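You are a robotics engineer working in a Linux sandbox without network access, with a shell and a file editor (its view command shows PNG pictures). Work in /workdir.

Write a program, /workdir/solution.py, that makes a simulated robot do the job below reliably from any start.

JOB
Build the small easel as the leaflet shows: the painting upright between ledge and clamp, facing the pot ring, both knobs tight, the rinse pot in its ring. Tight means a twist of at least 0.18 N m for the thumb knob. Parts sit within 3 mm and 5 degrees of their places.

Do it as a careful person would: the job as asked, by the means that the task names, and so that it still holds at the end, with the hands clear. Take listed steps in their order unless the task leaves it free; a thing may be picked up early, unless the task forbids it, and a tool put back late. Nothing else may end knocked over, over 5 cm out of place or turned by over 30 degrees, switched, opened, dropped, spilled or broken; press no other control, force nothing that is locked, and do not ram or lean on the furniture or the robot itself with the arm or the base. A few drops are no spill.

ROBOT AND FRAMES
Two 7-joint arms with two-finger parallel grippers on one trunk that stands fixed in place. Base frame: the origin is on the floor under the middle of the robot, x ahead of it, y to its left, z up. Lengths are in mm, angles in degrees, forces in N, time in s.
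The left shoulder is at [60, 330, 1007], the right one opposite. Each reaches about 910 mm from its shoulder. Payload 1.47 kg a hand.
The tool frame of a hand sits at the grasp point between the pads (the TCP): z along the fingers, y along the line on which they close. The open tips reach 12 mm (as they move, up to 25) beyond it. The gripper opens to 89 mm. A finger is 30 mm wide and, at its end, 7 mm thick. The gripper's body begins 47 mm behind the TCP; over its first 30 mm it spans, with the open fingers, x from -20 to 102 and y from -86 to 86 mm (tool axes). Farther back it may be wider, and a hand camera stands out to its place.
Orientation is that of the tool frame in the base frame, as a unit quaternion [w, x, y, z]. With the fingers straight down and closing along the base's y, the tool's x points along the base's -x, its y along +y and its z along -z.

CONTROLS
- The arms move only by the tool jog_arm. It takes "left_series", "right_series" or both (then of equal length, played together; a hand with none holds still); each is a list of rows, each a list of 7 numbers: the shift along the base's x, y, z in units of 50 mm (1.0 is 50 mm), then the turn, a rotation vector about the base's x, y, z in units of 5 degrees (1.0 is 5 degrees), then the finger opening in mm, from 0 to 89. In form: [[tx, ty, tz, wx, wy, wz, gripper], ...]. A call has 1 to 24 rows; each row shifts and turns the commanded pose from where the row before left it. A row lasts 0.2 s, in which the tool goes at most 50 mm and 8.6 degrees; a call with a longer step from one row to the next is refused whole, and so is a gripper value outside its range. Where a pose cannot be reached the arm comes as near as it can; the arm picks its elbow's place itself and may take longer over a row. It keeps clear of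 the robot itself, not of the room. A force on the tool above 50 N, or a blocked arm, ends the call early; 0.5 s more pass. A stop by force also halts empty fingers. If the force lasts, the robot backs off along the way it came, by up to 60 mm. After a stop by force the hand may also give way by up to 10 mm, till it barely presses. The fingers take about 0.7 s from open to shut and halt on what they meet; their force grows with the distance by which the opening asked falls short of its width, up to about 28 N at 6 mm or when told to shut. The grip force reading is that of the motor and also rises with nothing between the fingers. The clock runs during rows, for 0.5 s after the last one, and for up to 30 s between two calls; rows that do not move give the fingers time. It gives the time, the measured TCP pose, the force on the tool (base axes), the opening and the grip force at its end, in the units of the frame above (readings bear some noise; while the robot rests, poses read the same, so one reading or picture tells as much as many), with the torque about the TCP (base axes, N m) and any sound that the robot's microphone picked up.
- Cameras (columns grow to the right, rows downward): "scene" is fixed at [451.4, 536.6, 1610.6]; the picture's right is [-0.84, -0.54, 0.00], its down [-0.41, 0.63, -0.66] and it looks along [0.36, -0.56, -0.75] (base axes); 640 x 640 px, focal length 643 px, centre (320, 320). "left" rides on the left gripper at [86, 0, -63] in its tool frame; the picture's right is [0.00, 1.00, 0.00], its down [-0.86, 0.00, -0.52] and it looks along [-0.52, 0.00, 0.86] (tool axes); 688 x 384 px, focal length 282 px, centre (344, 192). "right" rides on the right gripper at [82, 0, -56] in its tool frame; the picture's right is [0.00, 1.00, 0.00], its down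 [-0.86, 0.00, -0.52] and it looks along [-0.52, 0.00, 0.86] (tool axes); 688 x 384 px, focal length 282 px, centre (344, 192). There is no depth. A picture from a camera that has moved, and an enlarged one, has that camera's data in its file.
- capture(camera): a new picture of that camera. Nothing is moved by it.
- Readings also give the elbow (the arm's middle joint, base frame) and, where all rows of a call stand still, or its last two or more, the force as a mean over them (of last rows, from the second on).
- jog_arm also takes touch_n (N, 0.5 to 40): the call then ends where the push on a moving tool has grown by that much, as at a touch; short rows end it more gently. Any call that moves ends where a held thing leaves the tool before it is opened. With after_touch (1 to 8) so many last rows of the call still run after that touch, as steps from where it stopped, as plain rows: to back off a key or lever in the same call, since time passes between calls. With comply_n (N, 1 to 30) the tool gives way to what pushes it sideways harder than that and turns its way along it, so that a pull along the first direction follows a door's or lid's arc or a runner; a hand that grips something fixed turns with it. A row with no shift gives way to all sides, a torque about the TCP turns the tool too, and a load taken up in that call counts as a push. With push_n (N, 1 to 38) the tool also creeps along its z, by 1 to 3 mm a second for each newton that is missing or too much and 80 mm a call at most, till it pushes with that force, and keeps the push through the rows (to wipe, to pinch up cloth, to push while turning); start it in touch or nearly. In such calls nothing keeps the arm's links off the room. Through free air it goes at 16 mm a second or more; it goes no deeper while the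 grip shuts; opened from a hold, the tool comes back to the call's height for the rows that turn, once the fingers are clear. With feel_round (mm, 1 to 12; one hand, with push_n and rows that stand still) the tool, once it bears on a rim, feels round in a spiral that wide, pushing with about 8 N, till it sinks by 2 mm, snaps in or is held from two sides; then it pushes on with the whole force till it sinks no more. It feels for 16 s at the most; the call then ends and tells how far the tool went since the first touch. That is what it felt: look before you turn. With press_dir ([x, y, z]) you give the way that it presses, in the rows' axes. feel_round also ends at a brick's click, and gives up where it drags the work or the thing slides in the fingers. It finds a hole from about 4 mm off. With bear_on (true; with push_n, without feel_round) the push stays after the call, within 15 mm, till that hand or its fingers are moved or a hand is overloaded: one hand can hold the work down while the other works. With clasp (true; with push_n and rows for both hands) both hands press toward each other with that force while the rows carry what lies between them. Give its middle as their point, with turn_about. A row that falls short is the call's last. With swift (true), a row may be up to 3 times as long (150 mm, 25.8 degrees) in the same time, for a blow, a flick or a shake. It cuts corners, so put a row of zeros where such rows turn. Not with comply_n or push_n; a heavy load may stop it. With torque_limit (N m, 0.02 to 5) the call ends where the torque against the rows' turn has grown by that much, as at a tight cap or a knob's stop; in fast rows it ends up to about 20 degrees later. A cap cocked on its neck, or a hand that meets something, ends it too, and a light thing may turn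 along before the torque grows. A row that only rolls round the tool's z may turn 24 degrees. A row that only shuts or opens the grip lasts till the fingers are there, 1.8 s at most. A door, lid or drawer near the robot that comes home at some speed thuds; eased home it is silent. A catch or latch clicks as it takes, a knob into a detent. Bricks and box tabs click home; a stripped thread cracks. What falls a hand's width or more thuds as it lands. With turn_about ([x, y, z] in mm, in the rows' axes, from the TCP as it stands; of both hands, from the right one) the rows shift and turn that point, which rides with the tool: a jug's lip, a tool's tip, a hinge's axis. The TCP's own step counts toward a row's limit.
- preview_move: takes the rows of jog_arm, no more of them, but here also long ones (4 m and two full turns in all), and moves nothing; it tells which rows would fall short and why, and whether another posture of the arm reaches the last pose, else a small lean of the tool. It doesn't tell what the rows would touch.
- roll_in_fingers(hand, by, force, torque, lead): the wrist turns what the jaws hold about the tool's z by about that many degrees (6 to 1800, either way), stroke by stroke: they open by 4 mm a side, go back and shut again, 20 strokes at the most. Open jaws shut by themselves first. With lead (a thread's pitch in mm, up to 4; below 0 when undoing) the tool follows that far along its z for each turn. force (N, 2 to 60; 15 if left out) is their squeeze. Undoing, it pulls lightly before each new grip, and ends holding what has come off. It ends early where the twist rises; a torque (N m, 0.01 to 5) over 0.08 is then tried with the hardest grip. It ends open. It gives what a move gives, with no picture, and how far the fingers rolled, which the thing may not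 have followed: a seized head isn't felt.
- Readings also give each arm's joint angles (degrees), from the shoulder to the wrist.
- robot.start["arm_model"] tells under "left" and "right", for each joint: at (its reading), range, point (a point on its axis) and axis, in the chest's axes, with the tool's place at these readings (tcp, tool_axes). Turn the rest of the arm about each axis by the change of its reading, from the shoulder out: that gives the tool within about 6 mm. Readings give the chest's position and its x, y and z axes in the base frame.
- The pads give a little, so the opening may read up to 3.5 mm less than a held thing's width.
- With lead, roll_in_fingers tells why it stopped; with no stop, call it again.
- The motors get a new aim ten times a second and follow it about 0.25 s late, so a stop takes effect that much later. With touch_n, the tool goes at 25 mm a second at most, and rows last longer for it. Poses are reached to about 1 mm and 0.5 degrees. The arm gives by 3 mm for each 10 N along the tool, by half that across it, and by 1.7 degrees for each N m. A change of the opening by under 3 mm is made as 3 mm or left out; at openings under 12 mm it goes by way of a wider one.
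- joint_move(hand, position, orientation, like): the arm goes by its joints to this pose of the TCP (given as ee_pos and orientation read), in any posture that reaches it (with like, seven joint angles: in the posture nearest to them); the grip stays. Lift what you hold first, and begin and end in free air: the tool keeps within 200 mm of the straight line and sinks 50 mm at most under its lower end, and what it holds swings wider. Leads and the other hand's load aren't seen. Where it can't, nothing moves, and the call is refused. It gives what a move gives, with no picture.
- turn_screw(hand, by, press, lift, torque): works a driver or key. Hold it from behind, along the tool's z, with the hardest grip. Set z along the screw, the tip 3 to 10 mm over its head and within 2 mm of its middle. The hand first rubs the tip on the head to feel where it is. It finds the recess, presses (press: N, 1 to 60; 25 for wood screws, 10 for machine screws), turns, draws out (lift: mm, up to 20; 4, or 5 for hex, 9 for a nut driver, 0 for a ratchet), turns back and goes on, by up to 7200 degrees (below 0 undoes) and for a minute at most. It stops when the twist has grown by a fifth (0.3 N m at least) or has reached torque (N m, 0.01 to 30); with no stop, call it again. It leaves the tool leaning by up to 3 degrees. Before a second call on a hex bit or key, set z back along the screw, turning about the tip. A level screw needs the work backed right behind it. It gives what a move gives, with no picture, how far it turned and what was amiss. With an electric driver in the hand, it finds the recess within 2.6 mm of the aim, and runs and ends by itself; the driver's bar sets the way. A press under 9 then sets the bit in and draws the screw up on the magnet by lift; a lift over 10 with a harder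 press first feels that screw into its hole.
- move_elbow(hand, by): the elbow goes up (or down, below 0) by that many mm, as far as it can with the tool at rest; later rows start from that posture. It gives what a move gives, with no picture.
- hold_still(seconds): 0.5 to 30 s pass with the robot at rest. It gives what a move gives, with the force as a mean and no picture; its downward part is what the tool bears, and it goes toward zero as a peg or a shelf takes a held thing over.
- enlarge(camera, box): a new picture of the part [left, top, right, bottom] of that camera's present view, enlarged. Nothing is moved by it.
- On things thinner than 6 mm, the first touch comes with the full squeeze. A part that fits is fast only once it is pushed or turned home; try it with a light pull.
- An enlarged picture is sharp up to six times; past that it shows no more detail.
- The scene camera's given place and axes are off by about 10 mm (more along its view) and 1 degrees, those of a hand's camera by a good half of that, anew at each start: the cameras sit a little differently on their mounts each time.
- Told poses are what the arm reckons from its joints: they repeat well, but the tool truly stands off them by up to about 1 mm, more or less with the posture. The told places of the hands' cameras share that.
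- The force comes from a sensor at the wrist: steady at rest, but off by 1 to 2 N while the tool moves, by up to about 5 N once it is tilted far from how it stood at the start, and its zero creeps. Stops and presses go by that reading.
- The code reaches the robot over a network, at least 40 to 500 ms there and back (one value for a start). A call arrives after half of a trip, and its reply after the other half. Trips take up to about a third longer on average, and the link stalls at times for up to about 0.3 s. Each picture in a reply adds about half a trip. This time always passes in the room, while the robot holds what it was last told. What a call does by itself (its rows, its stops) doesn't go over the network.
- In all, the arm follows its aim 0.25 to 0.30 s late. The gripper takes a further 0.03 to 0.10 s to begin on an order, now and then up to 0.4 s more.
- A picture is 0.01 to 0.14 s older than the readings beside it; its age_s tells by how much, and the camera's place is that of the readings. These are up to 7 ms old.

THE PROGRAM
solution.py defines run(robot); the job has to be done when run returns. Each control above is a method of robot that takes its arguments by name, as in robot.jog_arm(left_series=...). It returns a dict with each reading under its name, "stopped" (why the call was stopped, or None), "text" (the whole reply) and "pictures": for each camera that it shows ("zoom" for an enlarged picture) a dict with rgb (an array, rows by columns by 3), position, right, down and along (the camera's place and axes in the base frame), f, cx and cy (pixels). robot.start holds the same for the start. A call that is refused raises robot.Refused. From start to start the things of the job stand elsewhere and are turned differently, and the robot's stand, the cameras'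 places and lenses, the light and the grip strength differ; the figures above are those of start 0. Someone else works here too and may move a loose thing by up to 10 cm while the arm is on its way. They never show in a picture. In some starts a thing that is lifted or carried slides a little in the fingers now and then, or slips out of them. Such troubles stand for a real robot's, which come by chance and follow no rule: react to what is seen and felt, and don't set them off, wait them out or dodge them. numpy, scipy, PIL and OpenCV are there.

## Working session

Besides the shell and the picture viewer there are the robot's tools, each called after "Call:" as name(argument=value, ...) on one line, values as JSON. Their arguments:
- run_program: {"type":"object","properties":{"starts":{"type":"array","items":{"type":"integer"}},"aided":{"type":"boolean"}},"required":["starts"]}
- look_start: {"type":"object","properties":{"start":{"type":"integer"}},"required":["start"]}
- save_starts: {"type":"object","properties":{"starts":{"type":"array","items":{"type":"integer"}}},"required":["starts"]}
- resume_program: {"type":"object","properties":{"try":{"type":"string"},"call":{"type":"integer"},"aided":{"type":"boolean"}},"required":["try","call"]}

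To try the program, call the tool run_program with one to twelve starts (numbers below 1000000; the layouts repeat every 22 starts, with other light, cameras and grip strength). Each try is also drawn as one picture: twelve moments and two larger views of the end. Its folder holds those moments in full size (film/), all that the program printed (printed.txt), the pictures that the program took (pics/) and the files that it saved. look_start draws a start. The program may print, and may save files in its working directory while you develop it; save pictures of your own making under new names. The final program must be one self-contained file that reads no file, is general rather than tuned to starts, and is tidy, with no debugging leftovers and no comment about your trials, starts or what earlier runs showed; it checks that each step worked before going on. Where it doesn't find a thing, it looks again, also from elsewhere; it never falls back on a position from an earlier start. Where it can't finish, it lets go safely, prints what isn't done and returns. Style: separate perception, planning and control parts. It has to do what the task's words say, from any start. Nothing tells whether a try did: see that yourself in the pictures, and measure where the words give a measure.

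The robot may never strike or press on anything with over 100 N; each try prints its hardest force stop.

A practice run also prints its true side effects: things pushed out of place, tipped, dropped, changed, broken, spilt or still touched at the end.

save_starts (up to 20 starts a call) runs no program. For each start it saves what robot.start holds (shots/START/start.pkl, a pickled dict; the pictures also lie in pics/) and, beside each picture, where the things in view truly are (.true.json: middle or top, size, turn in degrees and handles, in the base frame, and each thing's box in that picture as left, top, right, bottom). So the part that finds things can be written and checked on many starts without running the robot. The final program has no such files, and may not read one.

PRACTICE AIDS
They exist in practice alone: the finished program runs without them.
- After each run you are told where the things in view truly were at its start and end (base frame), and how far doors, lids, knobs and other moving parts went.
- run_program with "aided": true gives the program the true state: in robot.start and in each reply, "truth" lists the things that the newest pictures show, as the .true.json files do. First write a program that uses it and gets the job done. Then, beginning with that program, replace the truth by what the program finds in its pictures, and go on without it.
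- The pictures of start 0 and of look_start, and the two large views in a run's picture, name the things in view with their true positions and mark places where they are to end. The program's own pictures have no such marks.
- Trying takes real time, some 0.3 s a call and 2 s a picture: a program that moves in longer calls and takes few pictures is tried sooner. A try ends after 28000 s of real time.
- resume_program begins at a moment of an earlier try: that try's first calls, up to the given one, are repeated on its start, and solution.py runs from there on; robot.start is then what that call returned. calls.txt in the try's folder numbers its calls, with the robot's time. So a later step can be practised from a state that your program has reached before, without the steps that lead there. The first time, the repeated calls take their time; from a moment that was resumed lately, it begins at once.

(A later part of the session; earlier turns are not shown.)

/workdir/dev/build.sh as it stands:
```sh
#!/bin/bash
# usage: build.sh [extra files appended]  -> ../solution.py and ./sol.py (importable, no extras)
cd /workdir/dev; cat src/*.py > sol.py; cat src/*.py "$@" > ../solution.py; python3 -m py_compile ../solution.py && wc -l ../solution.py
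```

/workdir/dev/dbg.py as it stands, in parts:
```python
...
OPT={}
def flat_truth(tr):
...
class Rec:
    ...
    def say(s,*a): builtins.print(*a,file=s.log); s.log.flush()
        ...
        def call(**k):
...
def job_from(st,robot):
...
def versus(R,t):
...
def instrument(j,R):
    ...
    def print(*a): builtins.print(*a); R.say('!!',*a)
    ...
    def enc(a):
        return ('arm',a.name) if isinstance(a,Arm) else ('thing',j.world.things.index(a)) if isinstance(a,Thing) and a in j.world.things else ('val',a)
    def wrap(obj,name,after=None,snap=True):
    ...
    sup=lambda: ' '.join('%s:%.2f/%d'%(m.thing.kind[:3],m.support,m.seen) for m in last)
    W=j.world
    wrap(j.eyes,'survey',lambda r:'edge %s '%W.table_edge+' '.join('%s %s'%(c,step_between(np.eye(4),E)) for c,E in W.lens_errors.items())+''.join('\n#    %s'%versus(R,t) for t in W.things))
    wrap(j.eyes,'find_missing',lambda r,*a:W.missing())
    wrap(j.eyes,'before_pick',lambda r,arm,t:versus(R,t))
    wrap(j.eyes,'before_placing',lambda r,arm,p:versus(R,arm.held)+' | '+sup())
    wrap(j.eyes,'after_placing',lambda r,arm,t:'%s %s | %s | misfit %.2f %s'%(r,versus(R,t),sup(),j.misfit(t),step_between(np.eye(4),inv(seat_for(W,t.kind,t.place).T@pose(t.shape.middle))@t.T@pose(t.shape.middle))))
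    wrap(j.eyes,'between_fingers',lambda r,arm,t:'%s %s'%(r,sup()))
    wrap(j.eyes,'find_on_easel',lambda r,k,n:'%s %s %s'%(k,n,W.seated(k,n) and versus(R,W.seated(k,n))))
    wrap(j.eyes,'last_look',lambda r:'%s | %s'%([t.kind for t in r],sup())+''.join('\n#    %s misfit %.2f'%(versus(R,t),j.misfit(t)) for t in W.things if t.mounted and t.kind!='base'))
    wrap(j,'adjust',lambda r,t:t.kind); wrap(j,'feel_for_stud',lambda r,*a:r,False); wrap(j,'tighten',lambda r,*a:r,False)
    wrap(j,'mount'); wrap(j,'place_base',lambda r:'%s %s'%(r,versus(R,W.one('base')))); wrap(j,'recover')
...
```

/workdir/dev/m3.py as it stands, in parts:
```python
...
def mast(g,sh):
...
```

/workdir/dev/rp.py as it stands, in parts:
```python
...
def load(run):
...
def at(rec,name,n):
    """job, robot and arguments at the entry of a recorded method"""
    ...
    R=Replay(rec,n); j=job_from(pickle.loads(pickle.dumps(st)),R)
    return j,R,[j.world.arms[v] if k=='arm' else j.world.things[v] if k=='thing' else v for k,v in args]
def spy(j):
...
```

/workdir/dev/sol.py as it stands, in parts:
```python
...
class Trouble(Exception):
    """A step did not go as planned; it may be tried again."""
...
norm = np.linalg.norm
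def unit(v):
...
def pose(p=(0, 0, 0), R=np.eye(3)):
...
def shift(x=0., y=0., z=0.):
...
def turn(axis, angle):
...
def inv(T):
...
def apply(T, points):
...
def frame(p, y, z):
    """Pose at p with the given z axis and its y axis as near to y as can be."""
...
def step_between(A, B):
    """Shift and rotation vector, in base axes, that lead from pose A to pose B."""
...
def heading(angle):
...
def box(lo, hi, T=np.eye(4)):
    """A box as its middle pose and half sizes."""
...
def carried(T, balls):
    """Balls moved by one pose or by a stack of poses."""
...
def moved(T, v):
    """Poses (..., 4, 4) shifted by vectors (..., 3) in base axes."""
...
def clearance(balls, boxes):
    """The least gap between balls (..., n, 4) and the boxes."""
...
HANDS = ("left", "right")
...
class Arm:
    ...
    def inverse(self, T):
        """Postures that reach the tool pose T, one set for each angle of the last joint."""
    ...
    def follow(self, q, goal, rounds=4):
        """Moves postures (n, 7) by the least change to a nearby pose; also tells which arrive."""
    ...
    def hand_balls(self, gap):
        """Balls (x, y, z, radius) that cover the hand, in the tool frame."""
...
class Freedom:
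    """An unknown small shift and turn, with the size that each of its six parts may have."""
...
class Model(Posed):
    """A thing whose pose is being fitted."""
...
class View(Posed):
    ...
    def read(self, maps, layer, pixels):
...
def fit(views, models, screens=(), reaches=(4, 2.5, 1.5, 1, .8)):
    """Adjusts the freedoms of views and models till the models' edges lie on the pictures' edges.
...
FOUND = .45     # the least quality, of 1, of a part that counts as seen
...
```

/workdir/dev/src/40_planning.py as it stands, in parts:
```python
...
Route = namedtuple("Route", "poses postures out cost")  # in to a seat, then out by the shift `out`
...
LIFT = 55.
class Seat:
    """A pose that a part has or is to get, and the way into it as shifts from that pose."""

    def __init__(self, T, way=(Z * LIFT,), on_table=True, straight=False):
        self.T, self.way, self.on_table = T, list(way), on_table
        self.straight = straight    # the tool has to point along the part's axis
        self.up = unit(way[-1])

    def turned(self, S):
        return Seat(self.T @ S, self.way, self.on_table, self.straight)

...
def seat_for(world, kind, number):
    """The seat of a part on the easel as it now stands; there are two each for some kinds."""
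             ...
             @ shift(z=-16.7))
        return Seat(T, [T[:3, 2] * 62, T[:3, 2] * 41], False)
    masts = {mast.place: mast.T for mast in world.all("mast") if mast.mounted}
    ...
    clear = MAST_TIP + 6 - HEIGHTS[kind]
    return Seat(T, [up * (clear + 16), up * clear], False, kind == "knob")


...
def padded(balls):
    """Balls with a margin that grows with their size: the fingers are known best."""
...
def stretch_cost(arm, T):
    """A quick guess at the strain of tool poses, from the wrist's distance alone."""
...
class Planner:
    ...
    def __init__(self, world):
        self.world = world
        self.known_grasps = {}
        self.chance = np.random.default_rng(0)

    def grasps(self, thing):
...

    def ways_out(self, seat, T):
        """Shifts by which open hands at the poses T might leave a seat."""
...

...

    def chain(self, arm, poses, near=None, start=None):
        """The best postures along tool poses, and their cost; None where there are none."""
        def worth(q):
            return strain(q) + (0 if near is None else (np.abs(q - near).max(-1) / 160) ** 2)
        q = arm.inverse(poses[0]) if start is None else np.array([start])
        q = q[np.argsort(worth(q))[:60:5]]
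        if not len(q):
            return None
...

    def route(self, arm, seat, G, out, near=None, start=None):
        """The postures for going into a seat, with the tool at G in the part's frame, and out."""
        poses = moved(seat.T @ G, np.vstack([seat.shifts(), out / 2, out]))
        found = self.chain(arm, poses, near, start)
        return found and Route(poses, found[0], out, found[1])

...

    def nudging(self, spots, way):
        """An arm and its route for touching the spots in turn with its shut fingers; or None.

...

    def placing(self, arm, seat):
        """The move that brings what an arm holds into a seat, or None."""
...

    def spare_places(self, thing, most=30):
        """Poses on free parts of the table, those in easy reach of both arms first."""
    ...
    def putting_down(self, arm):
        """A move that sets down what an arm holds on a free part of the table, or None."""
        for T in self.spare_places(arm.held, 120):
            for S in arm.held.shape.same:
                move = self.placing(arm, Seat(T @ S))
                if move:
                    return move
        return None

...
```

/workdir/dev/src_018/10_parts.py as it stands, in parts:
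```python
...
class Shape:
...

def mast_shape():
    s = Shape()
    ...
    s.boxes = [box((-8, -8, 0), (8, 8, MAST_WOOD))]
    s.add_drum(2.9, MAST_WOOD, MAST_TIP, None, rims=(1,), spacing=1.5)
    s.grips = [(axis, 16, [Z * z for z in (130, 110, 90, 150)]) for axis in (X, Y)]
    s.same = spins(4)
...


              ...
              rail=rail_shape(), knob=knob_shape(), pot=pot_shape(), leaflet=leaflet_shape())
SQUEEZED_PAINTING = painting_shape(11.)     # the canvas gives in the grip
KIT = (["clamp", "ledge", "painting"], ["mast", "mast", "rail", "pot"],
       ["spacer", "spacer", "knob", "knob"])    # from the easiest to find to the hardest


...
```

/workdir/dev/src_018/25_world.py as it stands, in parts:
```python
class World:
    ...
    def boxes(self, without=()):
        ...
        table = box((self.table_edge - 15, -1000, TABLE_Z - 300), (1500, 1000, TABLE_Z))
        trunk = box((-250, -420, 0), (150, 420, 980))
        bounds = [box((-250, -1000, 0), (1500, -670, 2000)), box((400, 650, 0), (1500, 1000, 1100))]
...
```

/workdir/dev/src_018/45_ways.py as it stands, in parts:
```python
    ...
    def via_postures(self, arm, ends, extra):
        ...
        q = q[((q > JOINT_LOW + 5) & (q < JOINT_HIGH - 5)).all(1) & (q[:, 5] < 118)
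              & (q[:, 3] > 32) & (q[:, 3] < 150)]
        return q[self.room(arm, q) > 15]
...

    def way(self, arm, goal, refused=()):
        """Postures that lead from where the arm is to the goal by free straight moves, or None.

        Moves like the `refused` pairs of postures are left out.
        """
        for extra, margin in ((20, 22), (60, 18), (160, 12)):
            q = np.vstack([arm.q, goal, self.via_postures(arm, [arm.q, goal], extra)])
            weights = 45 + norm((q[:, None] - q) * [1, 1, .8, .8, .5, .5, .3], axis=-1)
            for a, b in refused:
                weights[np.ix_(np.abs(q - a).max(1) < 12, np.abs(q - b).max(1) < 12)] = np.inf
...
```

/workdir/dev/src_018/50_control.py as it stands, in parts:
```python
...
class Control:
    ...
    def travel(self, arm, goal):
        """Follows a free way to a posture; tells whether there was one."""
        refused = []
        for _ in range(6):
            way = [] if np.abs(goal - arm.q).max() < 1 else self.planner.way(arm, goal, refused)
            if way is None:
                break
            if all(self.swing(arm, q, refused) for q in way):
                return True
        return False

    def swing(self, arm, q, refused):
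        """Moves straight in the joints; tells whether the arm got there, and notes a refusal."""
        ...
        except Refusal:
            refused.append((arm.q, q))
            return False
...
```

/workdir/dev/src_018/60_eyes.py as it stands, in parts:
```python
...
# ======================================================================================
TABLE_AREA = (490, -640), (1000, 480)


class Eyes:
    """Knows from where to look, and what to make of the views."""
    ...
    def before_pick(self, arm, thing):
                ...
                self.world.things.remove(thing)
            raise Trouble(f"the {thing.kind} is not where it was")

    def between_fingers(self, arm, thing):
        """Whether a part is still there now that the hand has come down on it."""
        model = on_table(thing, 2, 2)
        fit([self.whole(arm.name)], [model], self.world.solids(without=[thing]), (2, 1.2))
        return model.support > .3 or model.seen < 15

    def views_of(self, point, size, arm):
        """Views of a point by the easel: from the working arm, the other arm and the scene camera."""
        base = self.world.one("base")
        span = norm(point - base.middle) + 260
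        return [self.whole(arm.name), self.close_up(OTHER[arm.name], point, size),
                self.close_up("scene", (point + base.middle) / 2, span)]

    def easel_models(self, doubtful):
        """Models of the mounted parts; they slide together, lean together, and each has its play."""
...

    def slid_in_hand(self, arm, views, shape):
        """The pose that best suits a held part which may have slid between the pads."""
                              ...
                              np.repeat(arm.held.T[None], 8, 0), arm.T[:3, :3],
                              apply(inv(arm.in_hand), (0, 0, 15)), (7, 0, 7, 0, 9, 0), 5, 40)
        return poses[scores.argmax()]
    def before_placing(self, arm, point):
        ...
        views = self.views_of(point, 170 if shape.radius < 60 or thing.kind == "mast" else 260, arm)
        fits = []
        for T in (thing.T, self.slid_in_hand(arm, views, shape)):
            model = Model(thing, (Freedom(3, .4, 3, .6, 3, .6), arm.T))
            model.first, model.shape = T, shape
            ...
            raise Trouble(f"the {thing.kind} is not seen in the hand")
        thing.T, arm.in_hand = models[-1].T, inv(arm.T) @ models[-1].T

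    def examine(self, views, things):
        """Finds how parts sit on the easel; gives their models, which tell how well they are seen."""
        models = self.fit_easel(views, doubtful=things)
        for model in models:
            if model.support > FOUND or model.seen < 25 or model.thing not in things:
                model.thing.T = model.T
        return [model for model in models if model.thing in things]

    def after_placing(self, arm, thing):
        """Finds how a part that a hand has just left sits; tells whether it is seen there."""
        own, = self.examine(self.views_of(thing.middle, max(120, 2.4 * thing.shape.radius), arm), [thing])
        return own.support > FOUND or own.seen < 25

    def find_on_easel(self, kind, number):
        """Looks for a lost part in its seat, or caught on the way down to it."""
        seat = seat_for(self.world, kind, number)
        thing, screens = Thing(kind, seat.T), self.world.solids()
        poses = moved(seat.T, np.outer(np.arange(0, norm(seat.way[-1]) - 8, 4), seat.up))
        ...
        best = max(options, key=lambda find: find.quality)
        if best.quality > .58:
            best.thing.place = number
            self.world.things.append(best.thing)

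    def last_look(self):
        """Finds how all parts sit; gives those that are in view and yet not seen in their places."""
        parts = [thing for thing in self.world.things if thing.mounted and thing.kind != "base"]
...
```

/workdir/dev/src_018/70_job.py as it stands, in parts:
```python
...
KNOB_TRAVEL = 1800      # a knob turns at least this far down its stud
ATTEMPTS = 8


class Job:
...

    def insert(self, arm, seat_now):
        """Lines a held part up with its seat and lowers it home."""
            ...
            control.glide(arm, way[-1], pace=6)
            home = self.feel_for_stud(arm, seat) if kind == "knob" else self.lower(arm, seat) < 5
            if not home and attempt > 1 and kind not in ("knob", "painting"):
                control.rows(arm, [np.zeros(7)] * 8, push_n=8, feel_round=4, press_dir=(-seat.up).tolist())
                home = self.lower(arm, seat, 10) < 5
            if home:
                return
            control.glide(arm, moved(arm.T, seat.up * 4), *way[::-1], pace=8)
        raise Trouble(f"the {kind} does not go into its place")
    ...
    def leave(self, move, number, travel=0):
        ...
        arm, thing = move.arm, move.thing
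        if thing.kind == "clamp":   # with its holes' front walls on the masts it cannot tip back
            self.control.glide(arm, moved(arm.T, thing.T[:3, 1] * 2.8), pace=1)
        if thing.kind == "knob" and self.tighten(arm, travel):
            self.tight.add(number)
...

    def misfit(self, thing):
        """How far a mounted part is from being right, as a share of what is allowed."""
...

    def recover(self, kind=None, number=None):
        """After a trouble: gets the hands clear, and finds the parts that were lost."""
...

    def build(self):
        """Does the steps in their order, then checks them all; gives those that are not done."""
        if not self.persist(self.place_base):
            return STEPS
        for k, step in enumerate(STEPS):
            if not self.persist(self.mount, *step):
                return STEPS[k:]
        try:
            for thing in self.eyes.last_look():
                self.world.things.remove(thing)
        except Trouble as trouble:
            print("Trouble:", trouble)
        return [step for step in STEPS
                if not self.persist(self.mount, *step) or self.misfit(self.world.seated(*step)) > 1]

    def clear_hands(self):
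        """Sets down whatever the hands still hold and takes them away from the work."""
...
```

View /tmp/a.png

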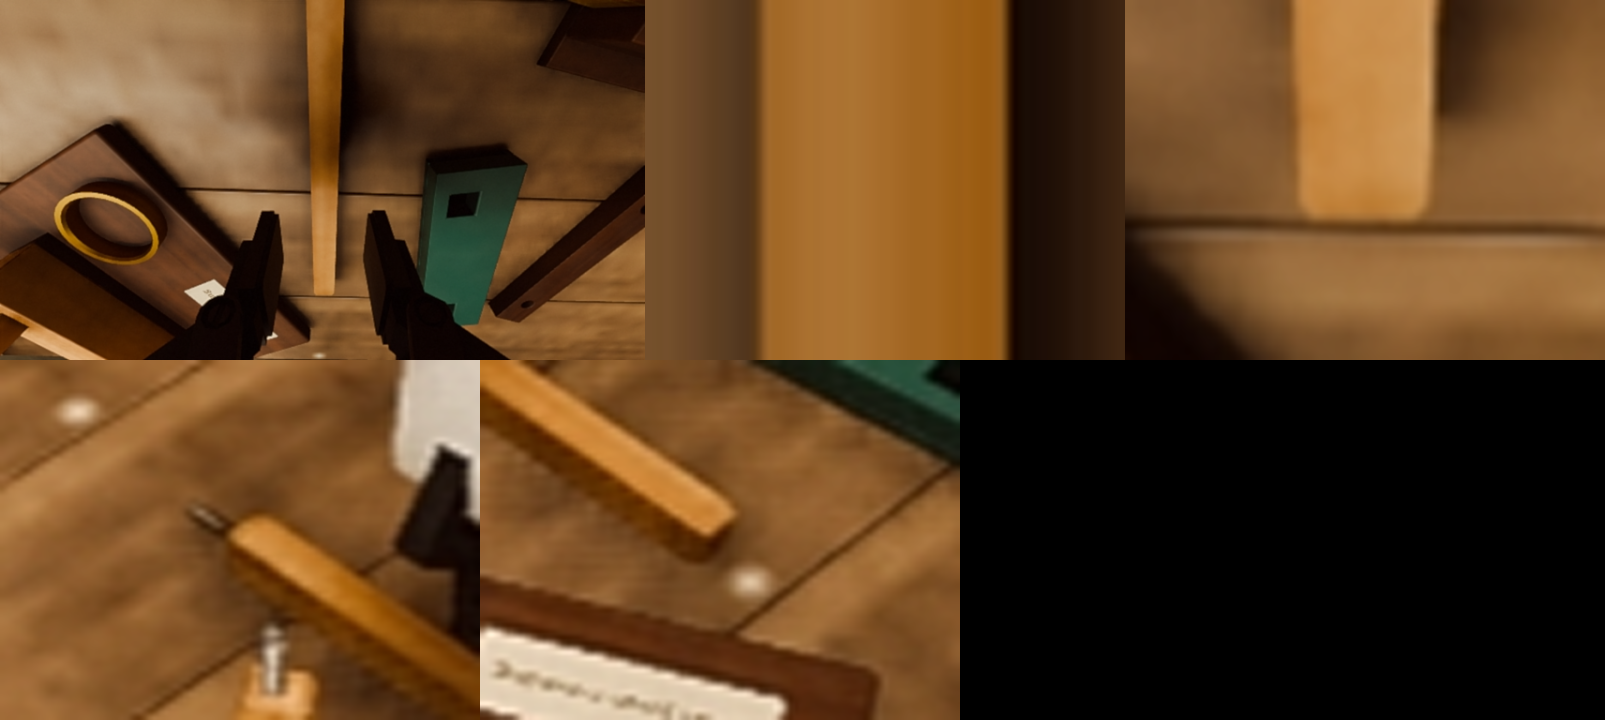

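```bash
cd /workdir/dev; cp -r src src_019; python3 - <<'EOF'
import re
def sub(f,a,b,n=1):
    s=open('src/'+f).read(); assert s.count(a)>=1,(f,a); assert n==0 or s.count(a)==n,(f,a,s.count(a)); open('src/'+f,'w').write(s.replace(a,b))
# ---- parts
sub('10_parts.py','''    s.add_drum(2.9, MAST_WOOD, MAST_TIP, None, rims=(1,), spacing=1.5)
    s.grips = [(axis, 16,''','''    stud_shape(s)
    s.grips = [(axis, 16,''')
sub('10_parts.py','''def mast_shape():''','''def stud_shape(s):
    s.add_drum(2.9, MAST_WOOD, MAST_TIP, None, rims=(1,), spacing=1.5)
    return s


def mast_shape():''')
sub('10_parts.py','''SQUEEZED_PAINTING = painting_shape(11.)     # the canvas gives in the grip
''','''SQUEEZED_PAINTING = painting_shape(11.)     # the canvas gives in the grip
STUD = stud_shape(Shape())
END_FOR_END = shift(z=MAST_WOOD) @ turn(X, 180)     # turns a mast round
''')
sub('25_world.py','trunk = box((-250, -420, 0), (150, 420, 980))','trunk = box((-250, -420, 0), (150, 420, 980))')
# ---- planning
sub('40_planning.py','''    def __init__(self, T, way=(Z * LIFT,), on_table=True, straight=False):
        self.T, self.way, self.on_table = T, list(way), on_table
        self.straight = straight    # the tool has to point along the part's axis
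''','''    def __init__(self, T, way=(Z * LIFT,), on_table=True, straight=False, guided=0.):
        self.T, self.way, self.on_table = T, list(way), on_table
        self.straight = straight    # the tool has to point along the part's axis
        self.guided = guided        # from this height down, the part runs on a mast or in a socket
''')
sub('40_planning.py','Seat(self.T @ S, self.way, self.on_table, self.straight)','Seat(self.T @ S, self.way, self.on_table, self.straight, self.guided)')
sub('40_planning.py','return Seat(T, [T[:3, 2] * 62, T[:3, 2] * 41], False)','return Seat(T, [T[:3, 2] * 62, T[:3, 2] * 41], False, guided=15)')
sub('40_planning.py','''    return Seat(T, [up * (clear + 16), up * clear], False, kind == "knob")''','''    return Seat(T, [up * (clear + 16), up * clear], False, kind == "knob",
                MAST_WOOD - 13 - HEIGHTS[kind])''')
sub('40_planning.py','''        self.known_grasps = {}
''','''        self.known_grasps = {}
        self.refused = {hand: [] for hand in HANDS}     # moves, as pairs of postures
''')
sub('40_planning.py','''    def ways_out(self, seat, T):''','''    def barred(self, arm, q):
        """Which of the postures q (..., 7) the robot has refused to take time and again."""
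        goals = np.reshape([goal for _, goal in self.refused[arm.name]], (-1, 7))
        return (np.abs(q[..., None, :] - goals).max(-1) < 10).sum(-1) > 2

    def ways_out(self, seat, T):''')
sub('40_planning.py','''        q = arm.inverse(poses[0]) if start is None else np.array([start])
        q = q[np.argsort(worth(q))[:60:5]]''','''        q = arm.inverse(poses[0])
        q = q[~self.barred(arm, q)]
        q = q[np.argsort(worth(q))[:60:5]]''')
sub('40_planning.py','def chain(self, arm, poses, near=None, start=None):','def chain(self, arm, poses, near=None):')
sub('40_planning.py','def route(self, arm, seat, G, out, near=None, start=None):','def route(self, arm, seat, G, out, near=None):')
sub('40_planning.py','found = self.chain(arm, poses, near, start)','found = self.chain(arm, poses, near)')
s=open('src/40_planning.py').read()
a=s.index('    def nudging('); b=s.index('    def placing(')
s=s[:a]+'''    def nudging(self, spot, way, slants):
        """An arm and its route for touching a spot with its shut fingers, or None.

        The tip moves along `way`, and the tool slants from that by one of the given angles.
        """
        side, boxes, options = frame((0, 0, 0), Z, way), self.world.boxes(), []
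        T = np.array([side @ turn(heading(azimuth), slant) @ turn(Z, roll) for slant in slants
                      for azimuth in range(0, 360 if slant else 1, 30) for roll in range(0, 360, 15)])
        T = T[T[:, 2, 2] < 0]
        for arm in self.world.arms.values():
            balls = arm.hand_balls(0)
            tips = carried(T, balls[balls[:, 3] < 4])
            tips = tips[..., :3] + tips[..., 3:] * way
            ahead = tips @ way
            leading = (ahead > ahead.max(1, keepdims=True) - .1)[..., None]
            on = moved(T, spot - (tips * leading).sum(1) / leading.sum(1))
            poses = moved(on[:, None], np.outer((-35, 0), way))
            room = clearance(carried(poses, padded(balls[balls[:, 3] > 4])), boxes).min(1)
            cost = stretch_cost(arm, poses).max(1) + 6 / np.maximum(room, 1e-3)
            for k in np.argsort(cost)[:30]:
                found = cost[k] < 20 and self.chain(arm, poses[k], near=arm.q)
                if found:
                    options.append((arm, Route(poses[k], found[0], -35 * way, cost[k] + found[1])))
        return min(options, key=lambda option: option[1].cost, default=None)

'''+s[b:]
open('src/40_planning.py','w').write(s)
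sub('40_planning.py','''        for T in self.spare_places(arm.held, 120):
            for S in arm.held.shape.same:
                move = self.placing(arm, Seat(T @ S))
                if move:
                    return move
        return None''','''        places = self.spare_places(arm.held, 120)
        for drop, T, S in itertools.product((0, 5, 12), places, arm.held.shape.same):
            move = self.placing(arm, Seat(moved(T @ S, Z * drop)))
            if move:
                return move._replace(seat=Seat(T @ S))
        return None''')
sub('45_ways.py','''    def way(self, arm, goal, refused=()):
        """Postures that lead from where the arm is to the goal by free straight moves, or None.

        Moves like the `refused` pairs of postures are left out.
        """
''','''    def way(self, arm, goal):
        """Postures that lead from where the arm is to the goal by free straight moves, or None."""
''')
sub('45_ways.py','for a, b in refused:','for a, b in self.refused[arm.name]:')
sub('45_ways.py','''              & (q[:, 3] > 32) & (q[:, 3] < 150)]''','''              & (q[:, 3] > 32) & (q[:, 3] < 150) & ~self.barred(arm, q)]''')
sub('50_control.py','''        refused = []
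        for _ in range(6):
            way = [] if np.abs(goal - arm.q).max() < 1 else self.planner.way(arm, goal, refused)
            if way is None:
                break
            if all(self.swing(arm, q, refused) for q in way):
                return True
        return False

    def swing(self, arm, q, refused):''','''        for _ in range(8):
            way = [] if np.abs(goal - arm.q).max() < 1 else self.planner.way(arm, goal)
            if way is not None and all(self.swing(arm, q) for q in way):
                return True
            if way is None or self.planner.barred(arm, goal):
                break
        return False

    def swing(self, arm, q):''')
sub('50_control.py','refused.append((arm.q, q))','self.planner.refused[arm.name].append((arm.q, q))')
# ---- eyes
sub('60_eyes.py','''TABLE_AREA = (490, -640), (1000, 480)
''','''TABLE_AREA = (490, -640), (1000, 480)
# How far the parts that do not keep to their seats may shift and turn, in their own axes.
PLAY = dict(mast=(0, 0, 0, .3, .3, 1), painting=(2.5, 1.5, 0, 1.5, 0, 1), clamp=(.7, .7, .2, 5, 0, 1))
''')
sub('60_eyes.py','''            raise Trouble(f"the {thing.kind} is not where it was")
''','''            raise Trouble(f"the {thing.kind} is not where it was")
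        if thing.kind == "mast":
            views[1:] = [self.close_up("scene", apply(thing.T, Z * z), 120) for z in (0, MAST_WOOD)]
            if self.stud_at_foot(thing, views):
                thing.T = thing.T @ END_FOR_END

    def stud_at_foot(self, mast, views):
        """Whether a mast lies the other way round than it is believed to."""
        shares = []
        for T in (mast.T, mast.T @ END_FOR_END):
            model = Model(Thing("mast", T), (Freedom(.7, .7, 1, 0, 0, 0), T))
            model.shape = STUD
            fit(views, [model], self.world.solids(), (1.5, 1))
            shares.append((model.support * model.seen + .4 * 15) / (model.seen + 15))
        return shares[1] > shares[0] + .12
''')
s=open('src/60_eyes.py').read()
a=s.index('    def easel_models('); b=s.index('    def slid_in_hand(')
s=s[:a]+'''    def easel_models(self):
        """Models of the mounted parts; they slide together, lean together, and each has its play."""
        base = self.world.one("base")
        slide = Freedom(3, 3, .8, .1, .1, 1), pose(base.middle)
        lean = Freedom(0, 0, 0, .3, .3, .5), base.T @ MAST_FRAME
        models = [Model(base, slide)]
        for thing in self.world.things:
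            if thing.mounted and thing is not base:
                pivot = Z * 17 if thing.kind == "mast" else thing.shape.middle
                play = Freedom(*PLAY.get(thing.kind, (.9, .9, .5, 1, 1, 1.5))), thing.T @ pose(pivot)
                on_masts = thing.kind not in ("pot", "spacer", "ledge")
                models.append(Model(thing, play, *[lean] * on_masts, slide))
        return models

    def fit_easel(self, views, extra=()):
        """Fits the easel, and further models, to the views; gives the models with the base first."""
        screens = self.world.solids(without=[thing for thing in self.world.things if thing.mounted]
                                    + [model.thing for model in extra])
        for _ in range(2):
            for view in views[1:]:
                view.links = [(Freedom(.6, .6, .6, .06, .06, .06), view.first)]
            base, *parts = self.easel_models()
            fit(views, [base, *parts, *extra], screens)
            for model in parts:
                if model.thing.kind not in PLAY:
                    del model.links[0]
            if base.support > .45 or base.seen < 40:
                return [base, *parts, *extra]
            if not self.relocate(base.thing, views, 130):
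                break
        raise Trouble("the easel is not where it was")

'''+s[b:]
open('src/60_eyes.py','w').write(s)
sub('60_eyes.py','def slid_in_hand(self, arm, views, shape):','def slid_in_hand(self, arm, views, shape, swivel):')
sub('60_eyes.py','(7, 0, 7, 0, 9, 0), 5, 40)','(7, 0, 7, 0, 3 * swivel, 0), 5, 40)')
sub('60_eyes.py','''        fits = []
        for T in (thing.T, self.slid_in_hand(arm, views, shape)):
            model = Model(thing, (Freedom(3, .4, 3, .6, 3, .6), arm.T))''','''        swivel = 3 if shape.radius > 30 else .3     # a small part shows too little of its tilt
        fits = []
        for T in (thing.T, self.slid_in_hand(arm, views, shape, swivel)):
            model = Model(thing, (Freedom(3, .4, 3, min(swivel, .6), swivel, .6), arm.T))''')
sub('60_eyes.py','''        thing.T, arm.in_hand = models[-1].T, inv(arm.T) @ models[-1].T
''','''        reversed_mast = thing.kind == "mast" and self.stud_at_foot(Thing("mast", models[-1].T), views)
        thing.T = models[-1].T @ (END_FOR_END if reversed_mast else np.eye(4))
        arm.in_hand = inv(arm.T) @ thing.T
''')
sub('60_eyes.py','''    def examine(self, views, things):
        """Finds how parts sit on the easel; gives their models, which tell how well they are seen."""
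        models = self.fit_easel(views, doubtful=things)
        for model in models:
            if model.support > FOUND or model.seen < 25 or model.thing not in things:
                model.thing.T = model.T
        return [model for model in models if model.thing in things]

    def after_placing(self, arm, thing):
        """Finds how a part that a hand has just left sits; tells whether it is seen there."""
        own, = self.examine(self.views_of(thing.middle, max(120, 2.4 * thing.shape.radius), arm), [thing])
        return own.support > FOUND or own.seen < 25
''','''    def examine(self, views, things):
        """Finds how the easel stands; gives those of the things that are in view and yet not seen."""
        models = self.fit_easel(views)
        for model in models:
            model.thing.T = model.T
        return [model.thing for model in models
                if model.thing in things and model.support < .35 and model.seen > 40]

    def after_placing(self, arm, thing):
        """Finds how a part that a hand has just left sits; tells whether it is seen there."""
        views = self.views_of(thing.middle, max(120, 2.4 * thing.shape.radius), arm)
        return not self.examine(views, [thing])

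    def inspect(self, things):
        """Takes a good look at mounted parts; gives those that are not in their places."""
        return self.examine(self.look_at(things, [thing.T for thing in things]), things)
''')
sub('60_eyes.py','''        if best.quality > .58:
            best.thing.place = number
            self.world.things.append(best.thing)
''','''        if best.quality > .55:
            thing.place = number
            if norm(best.thing.middle - thing.middle) > 5:
                thing.T = best.thing.T
            self.world.things.append(thing)
''')
s=open('src/60_eyes.py').read(); s=s[:s.index('\n    def last_look(')]; open('src/60_eyes.py','w').write(s)
# ---- job
sub('70_job.py','''    def insert(self, arm, seat_now):''','''    def work_down(self, arm, seat, height):
        """Rocks and presses a part that binds on its way; drawing it back would lift its guide."""
        in_hand, middle = arm.in_hand, pose(apply(arm.in_hand, arm.held.shape.middle))
        for rock in (0, 3, -3, 6, -6):
            if height > HOME:
                arm.in_hand = middle @ turn(Y, rock) @ inv(middle) @ in_hand
                self.control.glide(arm, moved(seat.T @ inv(arm.in_hand), seat.up * height), pace=3)
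                height = self.lower(arm, seat, 12)

    def insert(self, arm, seat_now):''')
sub('70_job.py','''            home = self.feel_for_stud(arm, seat) if kind == "knob" else self.lower(arm, seat) < 5
            if not home and attempt > 1 and kind not in ("knob", "painting"):
                control.rows(arm, [np.zeros(7)] * 8, push_n=8, feel_round=4, press_dir=(-seat.up).tolist())
                home = self.lower(arm, seat, 10) < 5
            if home:
                return
''','''            if kind == "knob":
                if self.feel_for_stud(arm, seat):
                    return None
            else:
                height, entered = self.lower(arm, seat), max(seat.guided, HOME)
                if height > entered and attempt > 1 and kind != "painting":
                    control.rows(arm, [np.zeros(7)] * 8, push_n=8, feel_round=4,
                                 press_dir=(-seat.up).tolist())
                    height = self.lower(arm, seat)
                if height <= entered:
                    return self.work_down(arm, seat, height)
''')
sub('70_job.py','''ATTEMPTS = 8
''','''HOME = 4.5              # a part that touches down within this height of its seat is in it
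ATTEMPTS = 8
''')
sub('70_job.py','''        if thing.kind == "clamp":   # with its holes' front walls on the masts it cannot tip back
            self.control.glide(arm, moved(arm.T, thing.T[:3, 1] * 2.8), pace=1)
''','')
s=open('src/70_job.py').read()
a=s.index('    def misfit('); b=s.index('    def recover(')
s=s[:a]+'''    def offset(self, thing):
        """How a mounted part's middle is shifted and turned from its seat, in the seat's axes."""
        seat, middle = seat_for(self.world, thing.kind, thing.place), pose(thing.shape.middle)
        return step_between(np.eye(4), inv(seat.T @ middle) @ thing.T @ middle)

    def misfit(self, thing):
        """How far a mounted part is from being right, as a share of what is allowed."""
        if thing.kind == "knob" and thing.place not in self.tight:
            return np.inf
        off = self.offset(thing)
        return max(norm(off[:3]) / 3, norm(off[3:5 if thing.kind in ("knob", "pot") else 6]) / 5)

    def nudge(self, seat, spot, way, slants, beyond, touch):
        """Pushes gently with shut fingers; spot and way are given in a seat's axes."""
        control, way = self.control, seat.T[:3, :3] @ unit(way)
        found = self.planner.nudging(apply(seat.T, spot), way, slants)
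        if found:
            arm, route = found
            before, on = route.poses
            control.grip(arm, 0)
            control.go(arm, route.postures[0], self.planner.route_balls(arm, route, 0))
            control.glide(arm, moved(on, -8 * way), pace=10)
            control.glide(arm, moved(on, beyond * way), pace=1, touch_n=touch)
            control.glide(arm, moved(arm.T, -4 * way), pace=1)
            control.glide(arm, before, pace=10)

    def square_up(self):
        """Pushes the painting to the middle and back on the masts, and levels the clamp on it."""
        painting, clamp = self.world.seated("painting", 0), self.world.seated("clamp", 0)

        def faults():
            aside = self.offset(painting)[0]
            return np.sign(aside) * (abs(aside) > 1.7), clamp and abs(self.offset(clamp)[3]) > 3.2
        for attempt in range(4):
            if not (painting and any(faults())):
                break
            self.eyes.inspect([painting] + [clamp] * bool(clamp))
            (side, tipped), seat = faults(), seat_for(self.world, "painting", 0)
            if side and attempt < 2:
                self.nudge(seat, (side * 90, 0, 60), -side * X, (40, 55, 70), attempt * .7, 6)
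            elif tipped and attempt < 3:
                self.nudge(seat, (0, -7, 100), Y, (25, 40, 55), 2.5, 2.5)
                self.nudge(seat_for(self.world, "clamp", 0), (0, -31.7, 20), Y - Z, (0,), 3, 4)

    def mount(self, kind, number):
        """Does one step of the leaflet, or a part of it; tells whether the next step can follow."""
        if not self.world.seated(kind, number):
            self.bring(kind, number)
        thing = self.world.seated(kind, number)
        for _ in range(2):
            if thing and self.misfit(thing) > 2:
                self.adjust(thing)
        return thing and self.misfit(thing) <= 2

'''+s[b:]
open('src/70_job.py','w').write(s)
EOF
grep -n "last_look\|start=" src/*.py
```

```text
src/70_job.py:325:            for thing in self.eyes.last_look():
```

```bash
cd /workdir/dev; export OMP_NUM_THREADS=1 OPENBLAS_NUM_THREADS=1; cat > ed.py <<'EOF'
def sub(f,a,b,n=1):
    s=open('/workdir/dev/'+('src/'+f if f[0].isdigit() else f)).read(); assert s.count(a)>=1,(f,a); assert n==0 or s.count(a)==n,(f,a,s.count(a)); open('/workdir/dev/'+('src/'+f if f[0].isdigit() else f),'w').write(s.replace(a,b))
def between(f,a,b,new):
    p='/workdir/dev/'+('src/'+f if f[0].isdigit() else f); s=open(p).read(); i=s.index(a); k=s.index(b,i) if b else len(s); open(p,'w').write(s[:i]+new+s[k:])
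EOF
python3 - <<'EOF'
from ed import *
sub('60_eyes.py','''            if self.stud_at_foot(thing, views):
                thing.T = thing.T @ END_FOR_END

    def stud_at_foot(self, mast, views):
        """Whether a mast lies the other way round than it is believed to."""''','''            self.find_stud(thing, views)

    def find_stud(self, mast, views):
        """Turns the belief about a mast round if the views show the stud at its other end."""''')
sub('60_eyes.py','''        return shares[1] > shares[0] + .12
''','''        if shares[1] > shares[0] + .12:
            mast.T = mast.T @ END_FOR_END
''')
sub('60_eyes.py','''        reversed_mast = thing.kind == "mast" and self.stud_at_foot(Thing("mast", models[-1].T), views)
        thing.T = models[-1].T @ (END_FOR_END if reversed_mast else np.eye(4))
''','''        thing.T = models[-1].T
        if thing.kind == "mast":
            self.find_stud(thing, views)
''')
between('70_job.py','    def misfit(','    def nudge(','''    def is_home(self, thing):
        """Whether a mounted part is all the way down and, if it is a knob, tight."""
        return self.offset(thing)[2] < HOME and (thing.kind != "knob" or thing.place in self.tight)

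    def is_right(self, kind, number):
        """Whether a step's part sits as the job asks."""
        thing = self.world.seated(kind, number)
        if not (thing and self.is_home(thing)):
            return False
        off = self.offset(thing)
        return norm(off[:3]) < 3 and norm(off[3:5 if kind in ("knob", "pot") else 6]) < 5

''')
between('70_job.py','    def mount(','    def recover(','''    def mount(self, kind, number):
        """Does one step of the leaflet, or a part of it; tells whether the next step can follow."""
        thing = self.world.seated(kind, number)
        if not thing:
            self.bring(kind, number)
        elif not self.is_home(thing):
            self.adjust(thing)
        thing = self.world.seated(kind, number)
        return thing and self.is_home(thing)

''')
sub('70_job.py','''                self.nudge(seat_for(self.world, "clamp", 0), (0, -31.7, 20), Y - Z, (0,), 3, 4)
''','''                self.nudge(seat_for(self.world, "clamp", 0), (0, -31.7, 20), Y - Z, (0,), 3, 4)
        return True

    def look_over(self):
        """Looks at the whole easel, and forgets the parts that are not in their places."""
        parts = [thing for thing in self.world.things if thing.mounted and thing.kind != "base"]
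        for thing in self.eyes.inspect(parts):
            self.world.things.remove(thing)
        return True
''')
between('70_job.py','    def build(','    def clear_hands(','''    def build(self):
        """Does the steps in their order, then checks them all; gives those that are not done."""
        if not self.persist(self.place_base):
            return STEPS
        for k, step in enumerate(STEPS):
            if not self.persist(self.mount, *step):
                return STEPS[k:]
            self.persist(self.square_up)
        self.persist(self.look_over)
        for step in STEPS:
            self.persist(self.mount, *step)
        self.persist(self.square_up)
        return [step for step in STEPS if not self.is_right(*step)]

''')
sub('dbg.py',"j.misfit(t),step_between(np.eye(4),inv(seat_for(W,t.kind,t.place).T@pose(t.shape.middle))@t.T@pose(t.shape.middle))))","0,offs()))")
sub('dbg.py',"| misfit %.2f %s'","| %d %s'")
sub('dbg.py',"    W=j.world\n","    W=j.world\n    offs=lambda: ' '.join('%s%s'%(t.kind[:3],j.offset(t)) for t in W.things if t.mounted and t.kind in('painting','clamp'))\n    tr=lambda: ' '.join(versus(R,t) for t in W.things if t.mounted and t.kind in('painting','clamp'))\n")
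between('dbg.py',"    wrap(j.eyes,'last_look'","    wrap(j,'adjust'","    wrap(j.eyes,'inspect',lambda r,a:'%s | %s | %s\\n#    %s'%([t.kind for t in r],sup(),offs(),tr()))\n    wrap(j,'nudge',lambda r,*a:a[1:],False); wrap(j,'work_down',lambda r,*a:a[2],False)\n    wrap(j.eyes,'find_stud',lambda r,t,v:versus(R,t),False)\n")
sub('dbg.py',"return ('arm',a.name) if","return ('things',[j.world.things.index(x) for x in a]) if isinstance(a,list) else ('arm',a.name) if")
sub('rp.py',"j.world.things[v] if k=='thing' else v","j.world.things[v] if k=='thing' else [j.world.things[i] for i in v] if k=='things' else v")
EOF
./build.sh dbg.py; cat > t16.py <<'EOF'
# stud check and small-part in-hand fit on recorded before_placing
from rp import *
import sys
for run in sys.argv[1:]:
    rec=load(run)
    for n,name,args,st in rec[1]:
        if name!='before_placing': continue
        j,R,(arm,p)=at(rec,name,n); t=arm.held
        if t.kind not in('mast','spacer'): continue
        vs=spy(j); T0=t.T.copy()
        plain=fit; log=[]
        def fit(views,models,*a,**k):
            plain(views,models,*a,**k); log.append(models[-1])
        try: j.eyes.before_placing(arm,p)
        except Trouble as e: print('Trouble',e)
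        fit=plain
        if t.kind=='mast': print(run,n,versus(R,t),'stud',[('%.2f/%d'%(m.support,m.seen)) for m in log[-2:]])
        else: print(run,n,versus(R,t),'kin tilt %.1f'%np.degrees(np.arccos(abs(T0[2,2]))),'%.2f/%d'%(log[-1].support,log[-1].seen))
EOF
python3 t16.py 018_start1 018_start3 018_start5 018_start12 2>&1 | cut -c1-200
```

```text
2543 ../solution.py
018_start1 54 mast [628.3 -39.2 950. ] err [0.3 0.8 0. ] yaw 30.4/-60.0 tilt 10.9/11 stud []
018_start1 79 mast [533.5 -98.2 933.7] err [ 0.5 -0.2  7.7] yaw 119.8/-150.0 tilt 7.4/170 stud []
018_start1 83 mast [ 534.9 -101.   926.8] err [ 0.9 -1.   5.8] yaw 119.9/-150.0 tilt 10.4/166 stud []
018_start1 90 mast [ 535.4 -102.7  926.5] err [ 2.4 -2.7  3.5] yaw 120.0/-150.0 tilt 11.6/165 stud []
018_start1 94 mast [ 534.6 -100.2  928.5] err [ 2.6 -3.2  3.5] yaw 120.2/-150.0 tilt 10.8/166 stud []
018_start1 101 mast [ 533.8 -100.3  928.6] err [ 2.8 -3.3  2.6] yaw 119.7/-150.0 tilt 11.1/166 stud []
018_start1 110 mast [532.  -95.7 958. ] err [ 0.   1.3 29. ] yaw 119.6/-150.0 tilt 7.9/165 stud []
018_start1 114 mast [ 534.2 -100.8  958.5] err [ 2.2 -1.8 37.5] yaw 120.5/-150.0 tilt 5.4/162 stud []
018_start1 118 mast [530.  -91.  940.3] err [-0.   1.  22.3] yaw 120.2/-150.0 tilt 19.2/158 stud []
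018_start3 52 mast [633.7 -33.  952. ] err [-0.3  0.  -0. ] yaw 24.7/-66.0 tilt 11.3/11 stud []
018_start3 76 mast [534.5 -79.4 950.1] err [-0.5  2.6  2.1] yaw 114.0/24.0 tilt 11.1/11 stud []
Traceback (most recent call last):
  File "/workdir/dev/t16.py", line 18, in <module>
    else: print(run,n,versus(R,t),'kin tilt %.1f'%np.degrees(np.arccos(abs(T0[2,2]))),'%.2f/%d'%(log[-1].support,log[-1].seen))
                                                                                                 ~~~^^^^
IndexError: list index out of range
```

```bash
cd /workdir/dev; export OMP_NUM_THREADS=1 OPENBLAS_NUM_THREADS=1; sed -i 's/^import sys/import sys,rp/; s/^        fit=plain/        rp.fit=plain/; s/^        try: j.eyes.before_placing/        rp.fit=fit\n        try: j.eyes.before_placing/; s/plain=fit; log/plain=rp.fit; log/' t16.py; python3 t16.py 018_start1 018_start3 018_start5 018_start12 2>&1 | cut -c1-200
```

```text
018_start1 54 mast [628.3 -39.2 950. ] err [0.3 0.8 0. ] yaw 30.4/-60.0 tilt 10.9/11 stud ['0.00/0', '0.19/52']
018_start1 79 mast [533.5 -98.2 933.7] err [ 0.5 -0.2  7.7] yaw 119.8/-150.0 tilt 7.4/170 stud ['0.00/3', '0.66/45']
018_start1 83 mast [ 534.9 -101.   926.8] err [ 0.9 -1.   5.8] yaw 119.9/-150.0 tilt 10.4/166 stud ['0.00/22', '0.60/43']
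018_start1 90 mast [ 535.4 -102.7  926.5] err [ 2.4 -2.7  3.5] yaw 120.0/-150.0 tilt 11.6/165 stud ['0.00/27', '0.68/42']
018_start1 94 mast [ 534.6 -100.2  928.5] err [ 2.6 -3.2  3.5] yaw 120.2/-150.0 tilt 10.8/166 stud ['0.00/23', '0.62/43']
018_start1 101 mast [ 533.8 -100.3  928.6] err [ 2.8 -3.3  2.6] yaw 119.7/-150.0 tilt 11.1/166 stud ['0.00/27', '0.64/42']
018_start1 110 mast [532.  -95.7 958. ] err [ 0.   1.3 29. ] yaw 119.6/-150.0 tilt 7.9/165 stud ['0.00/1', '0.52/47']
018_start1 114 mast [ 534.2 -100.8  958.5] err [ 2.2 -1.8 37.5] yaw 120.5/-150.0 tilt 5.4/162 stud ['0.00/0', '0.26/48']
018_start1 118 mast [530.  -91.  940.3] err [-0.   1.  22.3] yaw 120.2/-150.0 tilt 19.2/158 stud ['0.72/36', '0.61/29']
018_start3 52 mast [633.7 -33.  952. ] err [-0.3  0.  -0. ] yaw 24.7/-66.0 tilt 11.3/11 stud ['0.00/0', '0.29/61']
018_start3 76 mast [534.5 -79.4 950.1] err [-0.5  2.6  2.1] yaw 114.0/24.0 tilt 11.1/11 stud ['0.00/0', '0.36/25']
018_start3 99 spacer [ 623.5  -11.6 1051.2] err [-0.5  1.4  0.2] yaw 114.4/-66.0 tilt 10.5/11 kin tilt 10.6 0.54/88
018_start3 103 spacer [ 625.1  -16.1 1053.6] err [-0.9  2.9  0.6] yaw 114.9/-65.0 tilt 10.7/15 kin tilt 10.8 0.68/82
018_start3 110 spacer [ 624.9  -15.7 1052.7] err [-1.1  3.3  0.7] yaw 114.5/-66.0 tilt 10.8/16 kin tilt 10.8 0.68/79
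018_start3 117 spacer [ 623.7  -16.4 1053.3] err [-1.3  2.6  1.3] yaw 114.5/-66.0 tilt 11.1/16 kin tilt 11.2 0.74/82
018_start3 126 spacer [ 624.5  -16.5 1054.2] err [-0.5  1.5  0.2] yaw 114.7/-65.0 tilt 10.8/14 kin tilt 10.9 0.72/93
018_start3 130 spacer [ 623.3  -13.1 1052.4] err [-0.7  0.9  0.4] yaw 114.7/-66.0 tilt 12.1/16 kin tilt 12.1 0.68/95
018_start3 134 spacer [ 620.4   -9.4 1051.3] err [-0.6  0.6  0.3] yaw 114.7/-66.0 tilt 12.3/16 kin tilt 12.3 0.68/98
Trouble the easel is not where it was
018_start3 195 spacer [ 618.5  -10.  1051.1] err [ 0.5 -3.   1.1] yaw 114.3/-66.0 tilt 12.8/13 kin tilt 12.8 0.26/85
Trouble the easel is not where it was
018_start3 238 spacer [ 617.9   -8.  1051.1] err [ 0.9 -1.   1.1] yaw 114.4/-66.0 tilt 12.8/13 kin tilt 12.8 0.31/122
Trouble the easel is not where it was
018_start3 293 spacer [ 618.4   -9.6 1051.2] err [ 0.4 -1.6  1.2] yaw 114.4/-66.0 tilt 13.0/13 kin tilt 13.0 0.19/114
Trouble the easel is not where it was
018_start3 371 spacer [ 618.4   -7.6 1051.7] err [ 0.4 -0.6  0.7] yaw 114.5/-65.0 tilt 12.7/12 kin tilt 12.7 0.34/105
018_start5 53 mast [625.9 -18.3 949.2] err [-0.1 -0.3  0.2] yaw 30.3/-59.0 tilt 11.0/11 stud ['0.00/0', '0.38/56']
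018_start5 78 mast [530.7 -74.2 949.7] err [-0.3 -1.2  0.7] yaw 120.5/31.0 tilt 10.4/11 stud ['0.00/0', '0.39/49']
018_start5 101 spacer [ 616.    -0.4 1051.2] err [-0.  -0.4  0.2] yaw 30.3/-60.0 tilt 10.9/11 kin tilt 10.9 0.66/87
018_start5 108 spacer [ 616.7   -0.  1052.3] err [-0.3  1.   0.3] yaw 30.4/-60.0 tilt 10.7/13 kin tilt 10.8 0.69/93
018_start5 115 spacer [ 616.6    1.6 1052.2] err [0.6 1.6 0.2] yaw 30.4/-60.0 tilt 11.1/14 kin tilt 11.1 0.80/90
018_start5 139 spacer [ 520.8  -55.4 1051.7] err [-0.2  0.6  0.7] yaw -149.6/121.0 tilt 10.9/11 kin tilt 11.0 0.85/121
018_start12 65 mast [634.9 -17.2 950.6] err [-0.1 -1.2  0.6] yaw 24.3/-65.0 tilt 10.9/11 stud ['0.00/0', '0.31/59']
018_start12 90 mast [532.8 -62.6 950.6] err [-0.2  0.4  0.6] yaw 114.6/25.0 tilt 10.8/11 stud ['0.00/0', '0.28/25']
018_start12 113 spacer [ 625.8    1.2 1052.1] err [-0.2  0.2  1.1] yaw 114.4/-66.0 tilt 10.7/11 kin tilt 10.8 0.66/141
018_start12 137 spacer [ 526.2  -46.7 1053.2] err [-0.8  1.3  0.2] yaw -65.3/-156.0 tilt 11.0/11 kin tilt 10.9 0.71/110
```

```bash
cd /workdir/dev; export OMP_NUM_THREADS=1 OPENBLAS_NUM_THREADS=1; python3 - <<'EOF'
from ed import *
sub('60_eyes.py','''            views[1:] = [self.close_up("scene", apply(thing.T, Z * z), 120) for z in (0, MAST_WOOD)]
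            self.find_stud(thing, views)
''','''            self.find_stud(thing, views[:1])
''')
sub('60_eyes.py','''        shares = []
''','''        views = views + [self.close_up("scene", apply(mast.T, Z * z), 120) for z in (0, MAST_WOOD)]
        shares = []
''')
sub('60_eyes.py','''            self.find_stud(thing, views)
''','''            self.find_stud(thing, views[:2])
''')
EOF
cat > x4.py <<'EOF'
OPT['resume']='/workdir/dev/st.pkl'
def main(j):
    W,c,R=j.world,j.control,j.control.robot
    def tell(tag):
        r=c.call('capture',camera='scene'); tr={t['name']:t for t in flat_truth(r['truth'])}
        b=tr.get('easel base') or tell.b; tell.b=b; B=shift(*b['centre'][:2],740)@turn(Z,b['yaw'])@MAST_FRAME
        R.say('#>',tag,b['centre'],b['yaw'],*['%s %s %s %s'%(k[-5:],tr[k]['tilt'],apply(inv(B),tr[k]['centre']).round(1),tr[k]['foot_top_z']) for k in('canvas clamp','balloon painting','head rail') if k in tr])
    for t in W.things:
        if t.mounted and t.kind not in('base','mast','clamp'): t.T=seat_for(W,t.kind,t.place).T
    tell('start'); j.look_over(); tell('looked')
    j.nudge(seat_for(W,'clamp',0),(0,-31.7,20),Y-Z,(0,),3,4); tell('clamp only')
    j.look_over(); j.persist(j.square_up); tell('squared')
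    for side in (1,-1):
        j.nudge(seat_for(W,'painting',0),(side*90,0,60),-side*X,(40,55,70),4,6); tell('pushed aside')
        j.look_over(); j.persist(j.square_up); tell('squared')
    c.call('hold_still',seconds=20); tell('waited'); j.clear_hands(); tell('end')
OPT['main']=main
EOF
./build.sh dbg.py x4.py; python3 - <<'EOF'
import sys; sys.path.insert(0,'.')
from rp import *
n,st=pickle.load(open('st.pkl','rb')); j=job_from(st,None); W=j.world
for k,spot,way,sl in (('clamp',(0,-31.7,20),Y-Z,(0,)),('painting',(0,-7,100),Y,(25,40,55)),('painting',(90,0,60),-X,(40,55,70)),('painting',(-90,0,60),X,(40,55,70))):
    s=seat_for(W,k,0); t=time.time(); f=j.planner.nudging(apply(s.T,spot),s.T[:3,:3]@unit(way),sl)
    print(k,spot,f and (f[0].name,f[1].cost,(inv(s.T)@f[1].poses[1])[:3].round(2).T.tolist(),f[1].postures[0]),time.time()-t)
EOF
```

```text
2560 ../solution.py
clamp (0, -31.7, 20) ('right', np.float64(1.1013207080498024), [[0.0, 0.71, 0.71], [1.0, -0.0, -0.0], [0.0, 0.71, -0.71], [0.0, -48.85, 37.15]], array([   8.8,   29.5,    2. ,   71.5,   32.2,   88.5, -107.5])) 0.07990407943725586
painting (0, -7, 100) ('right', np.float64(1.0368420168689796), [[0.0, 0.64, 0.77], [1.0, 0.0, -0.0], [-0.0, 0.77, -0.64], [0.01, -34.44, 103.77]], array([   6.9,   34.7,   -0.7,   76.8,   37.6,   84.5, -117.5])) 0.29178714752197266
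painting (90, 0, 60) ('left', np.float64(0.9567798638612811), [[0.94, -0.26, -0.22], [0.0, -0.65, 0.76], [-0.34, -0.71, -0.61], [112.35, 11.55, 69.93]], array([  8.8,  52. ,   5. ,  67.7,  66.6,  63.6, -10. ])) 0.2430713176727295
painting (-90, 0, 60) ('left', np.float64(1.3157159474204831), [[-0.64, 0.5, -0.58], [0.0, 0.76, 0.65], [0.77, 0.42, -0.49], [-117.44, -2.46, 62.86]], array([  84.5,   53.2,  -29.6,   68. ,  -29. ,   85.3, -100. ])) 0.2947571277618408
```

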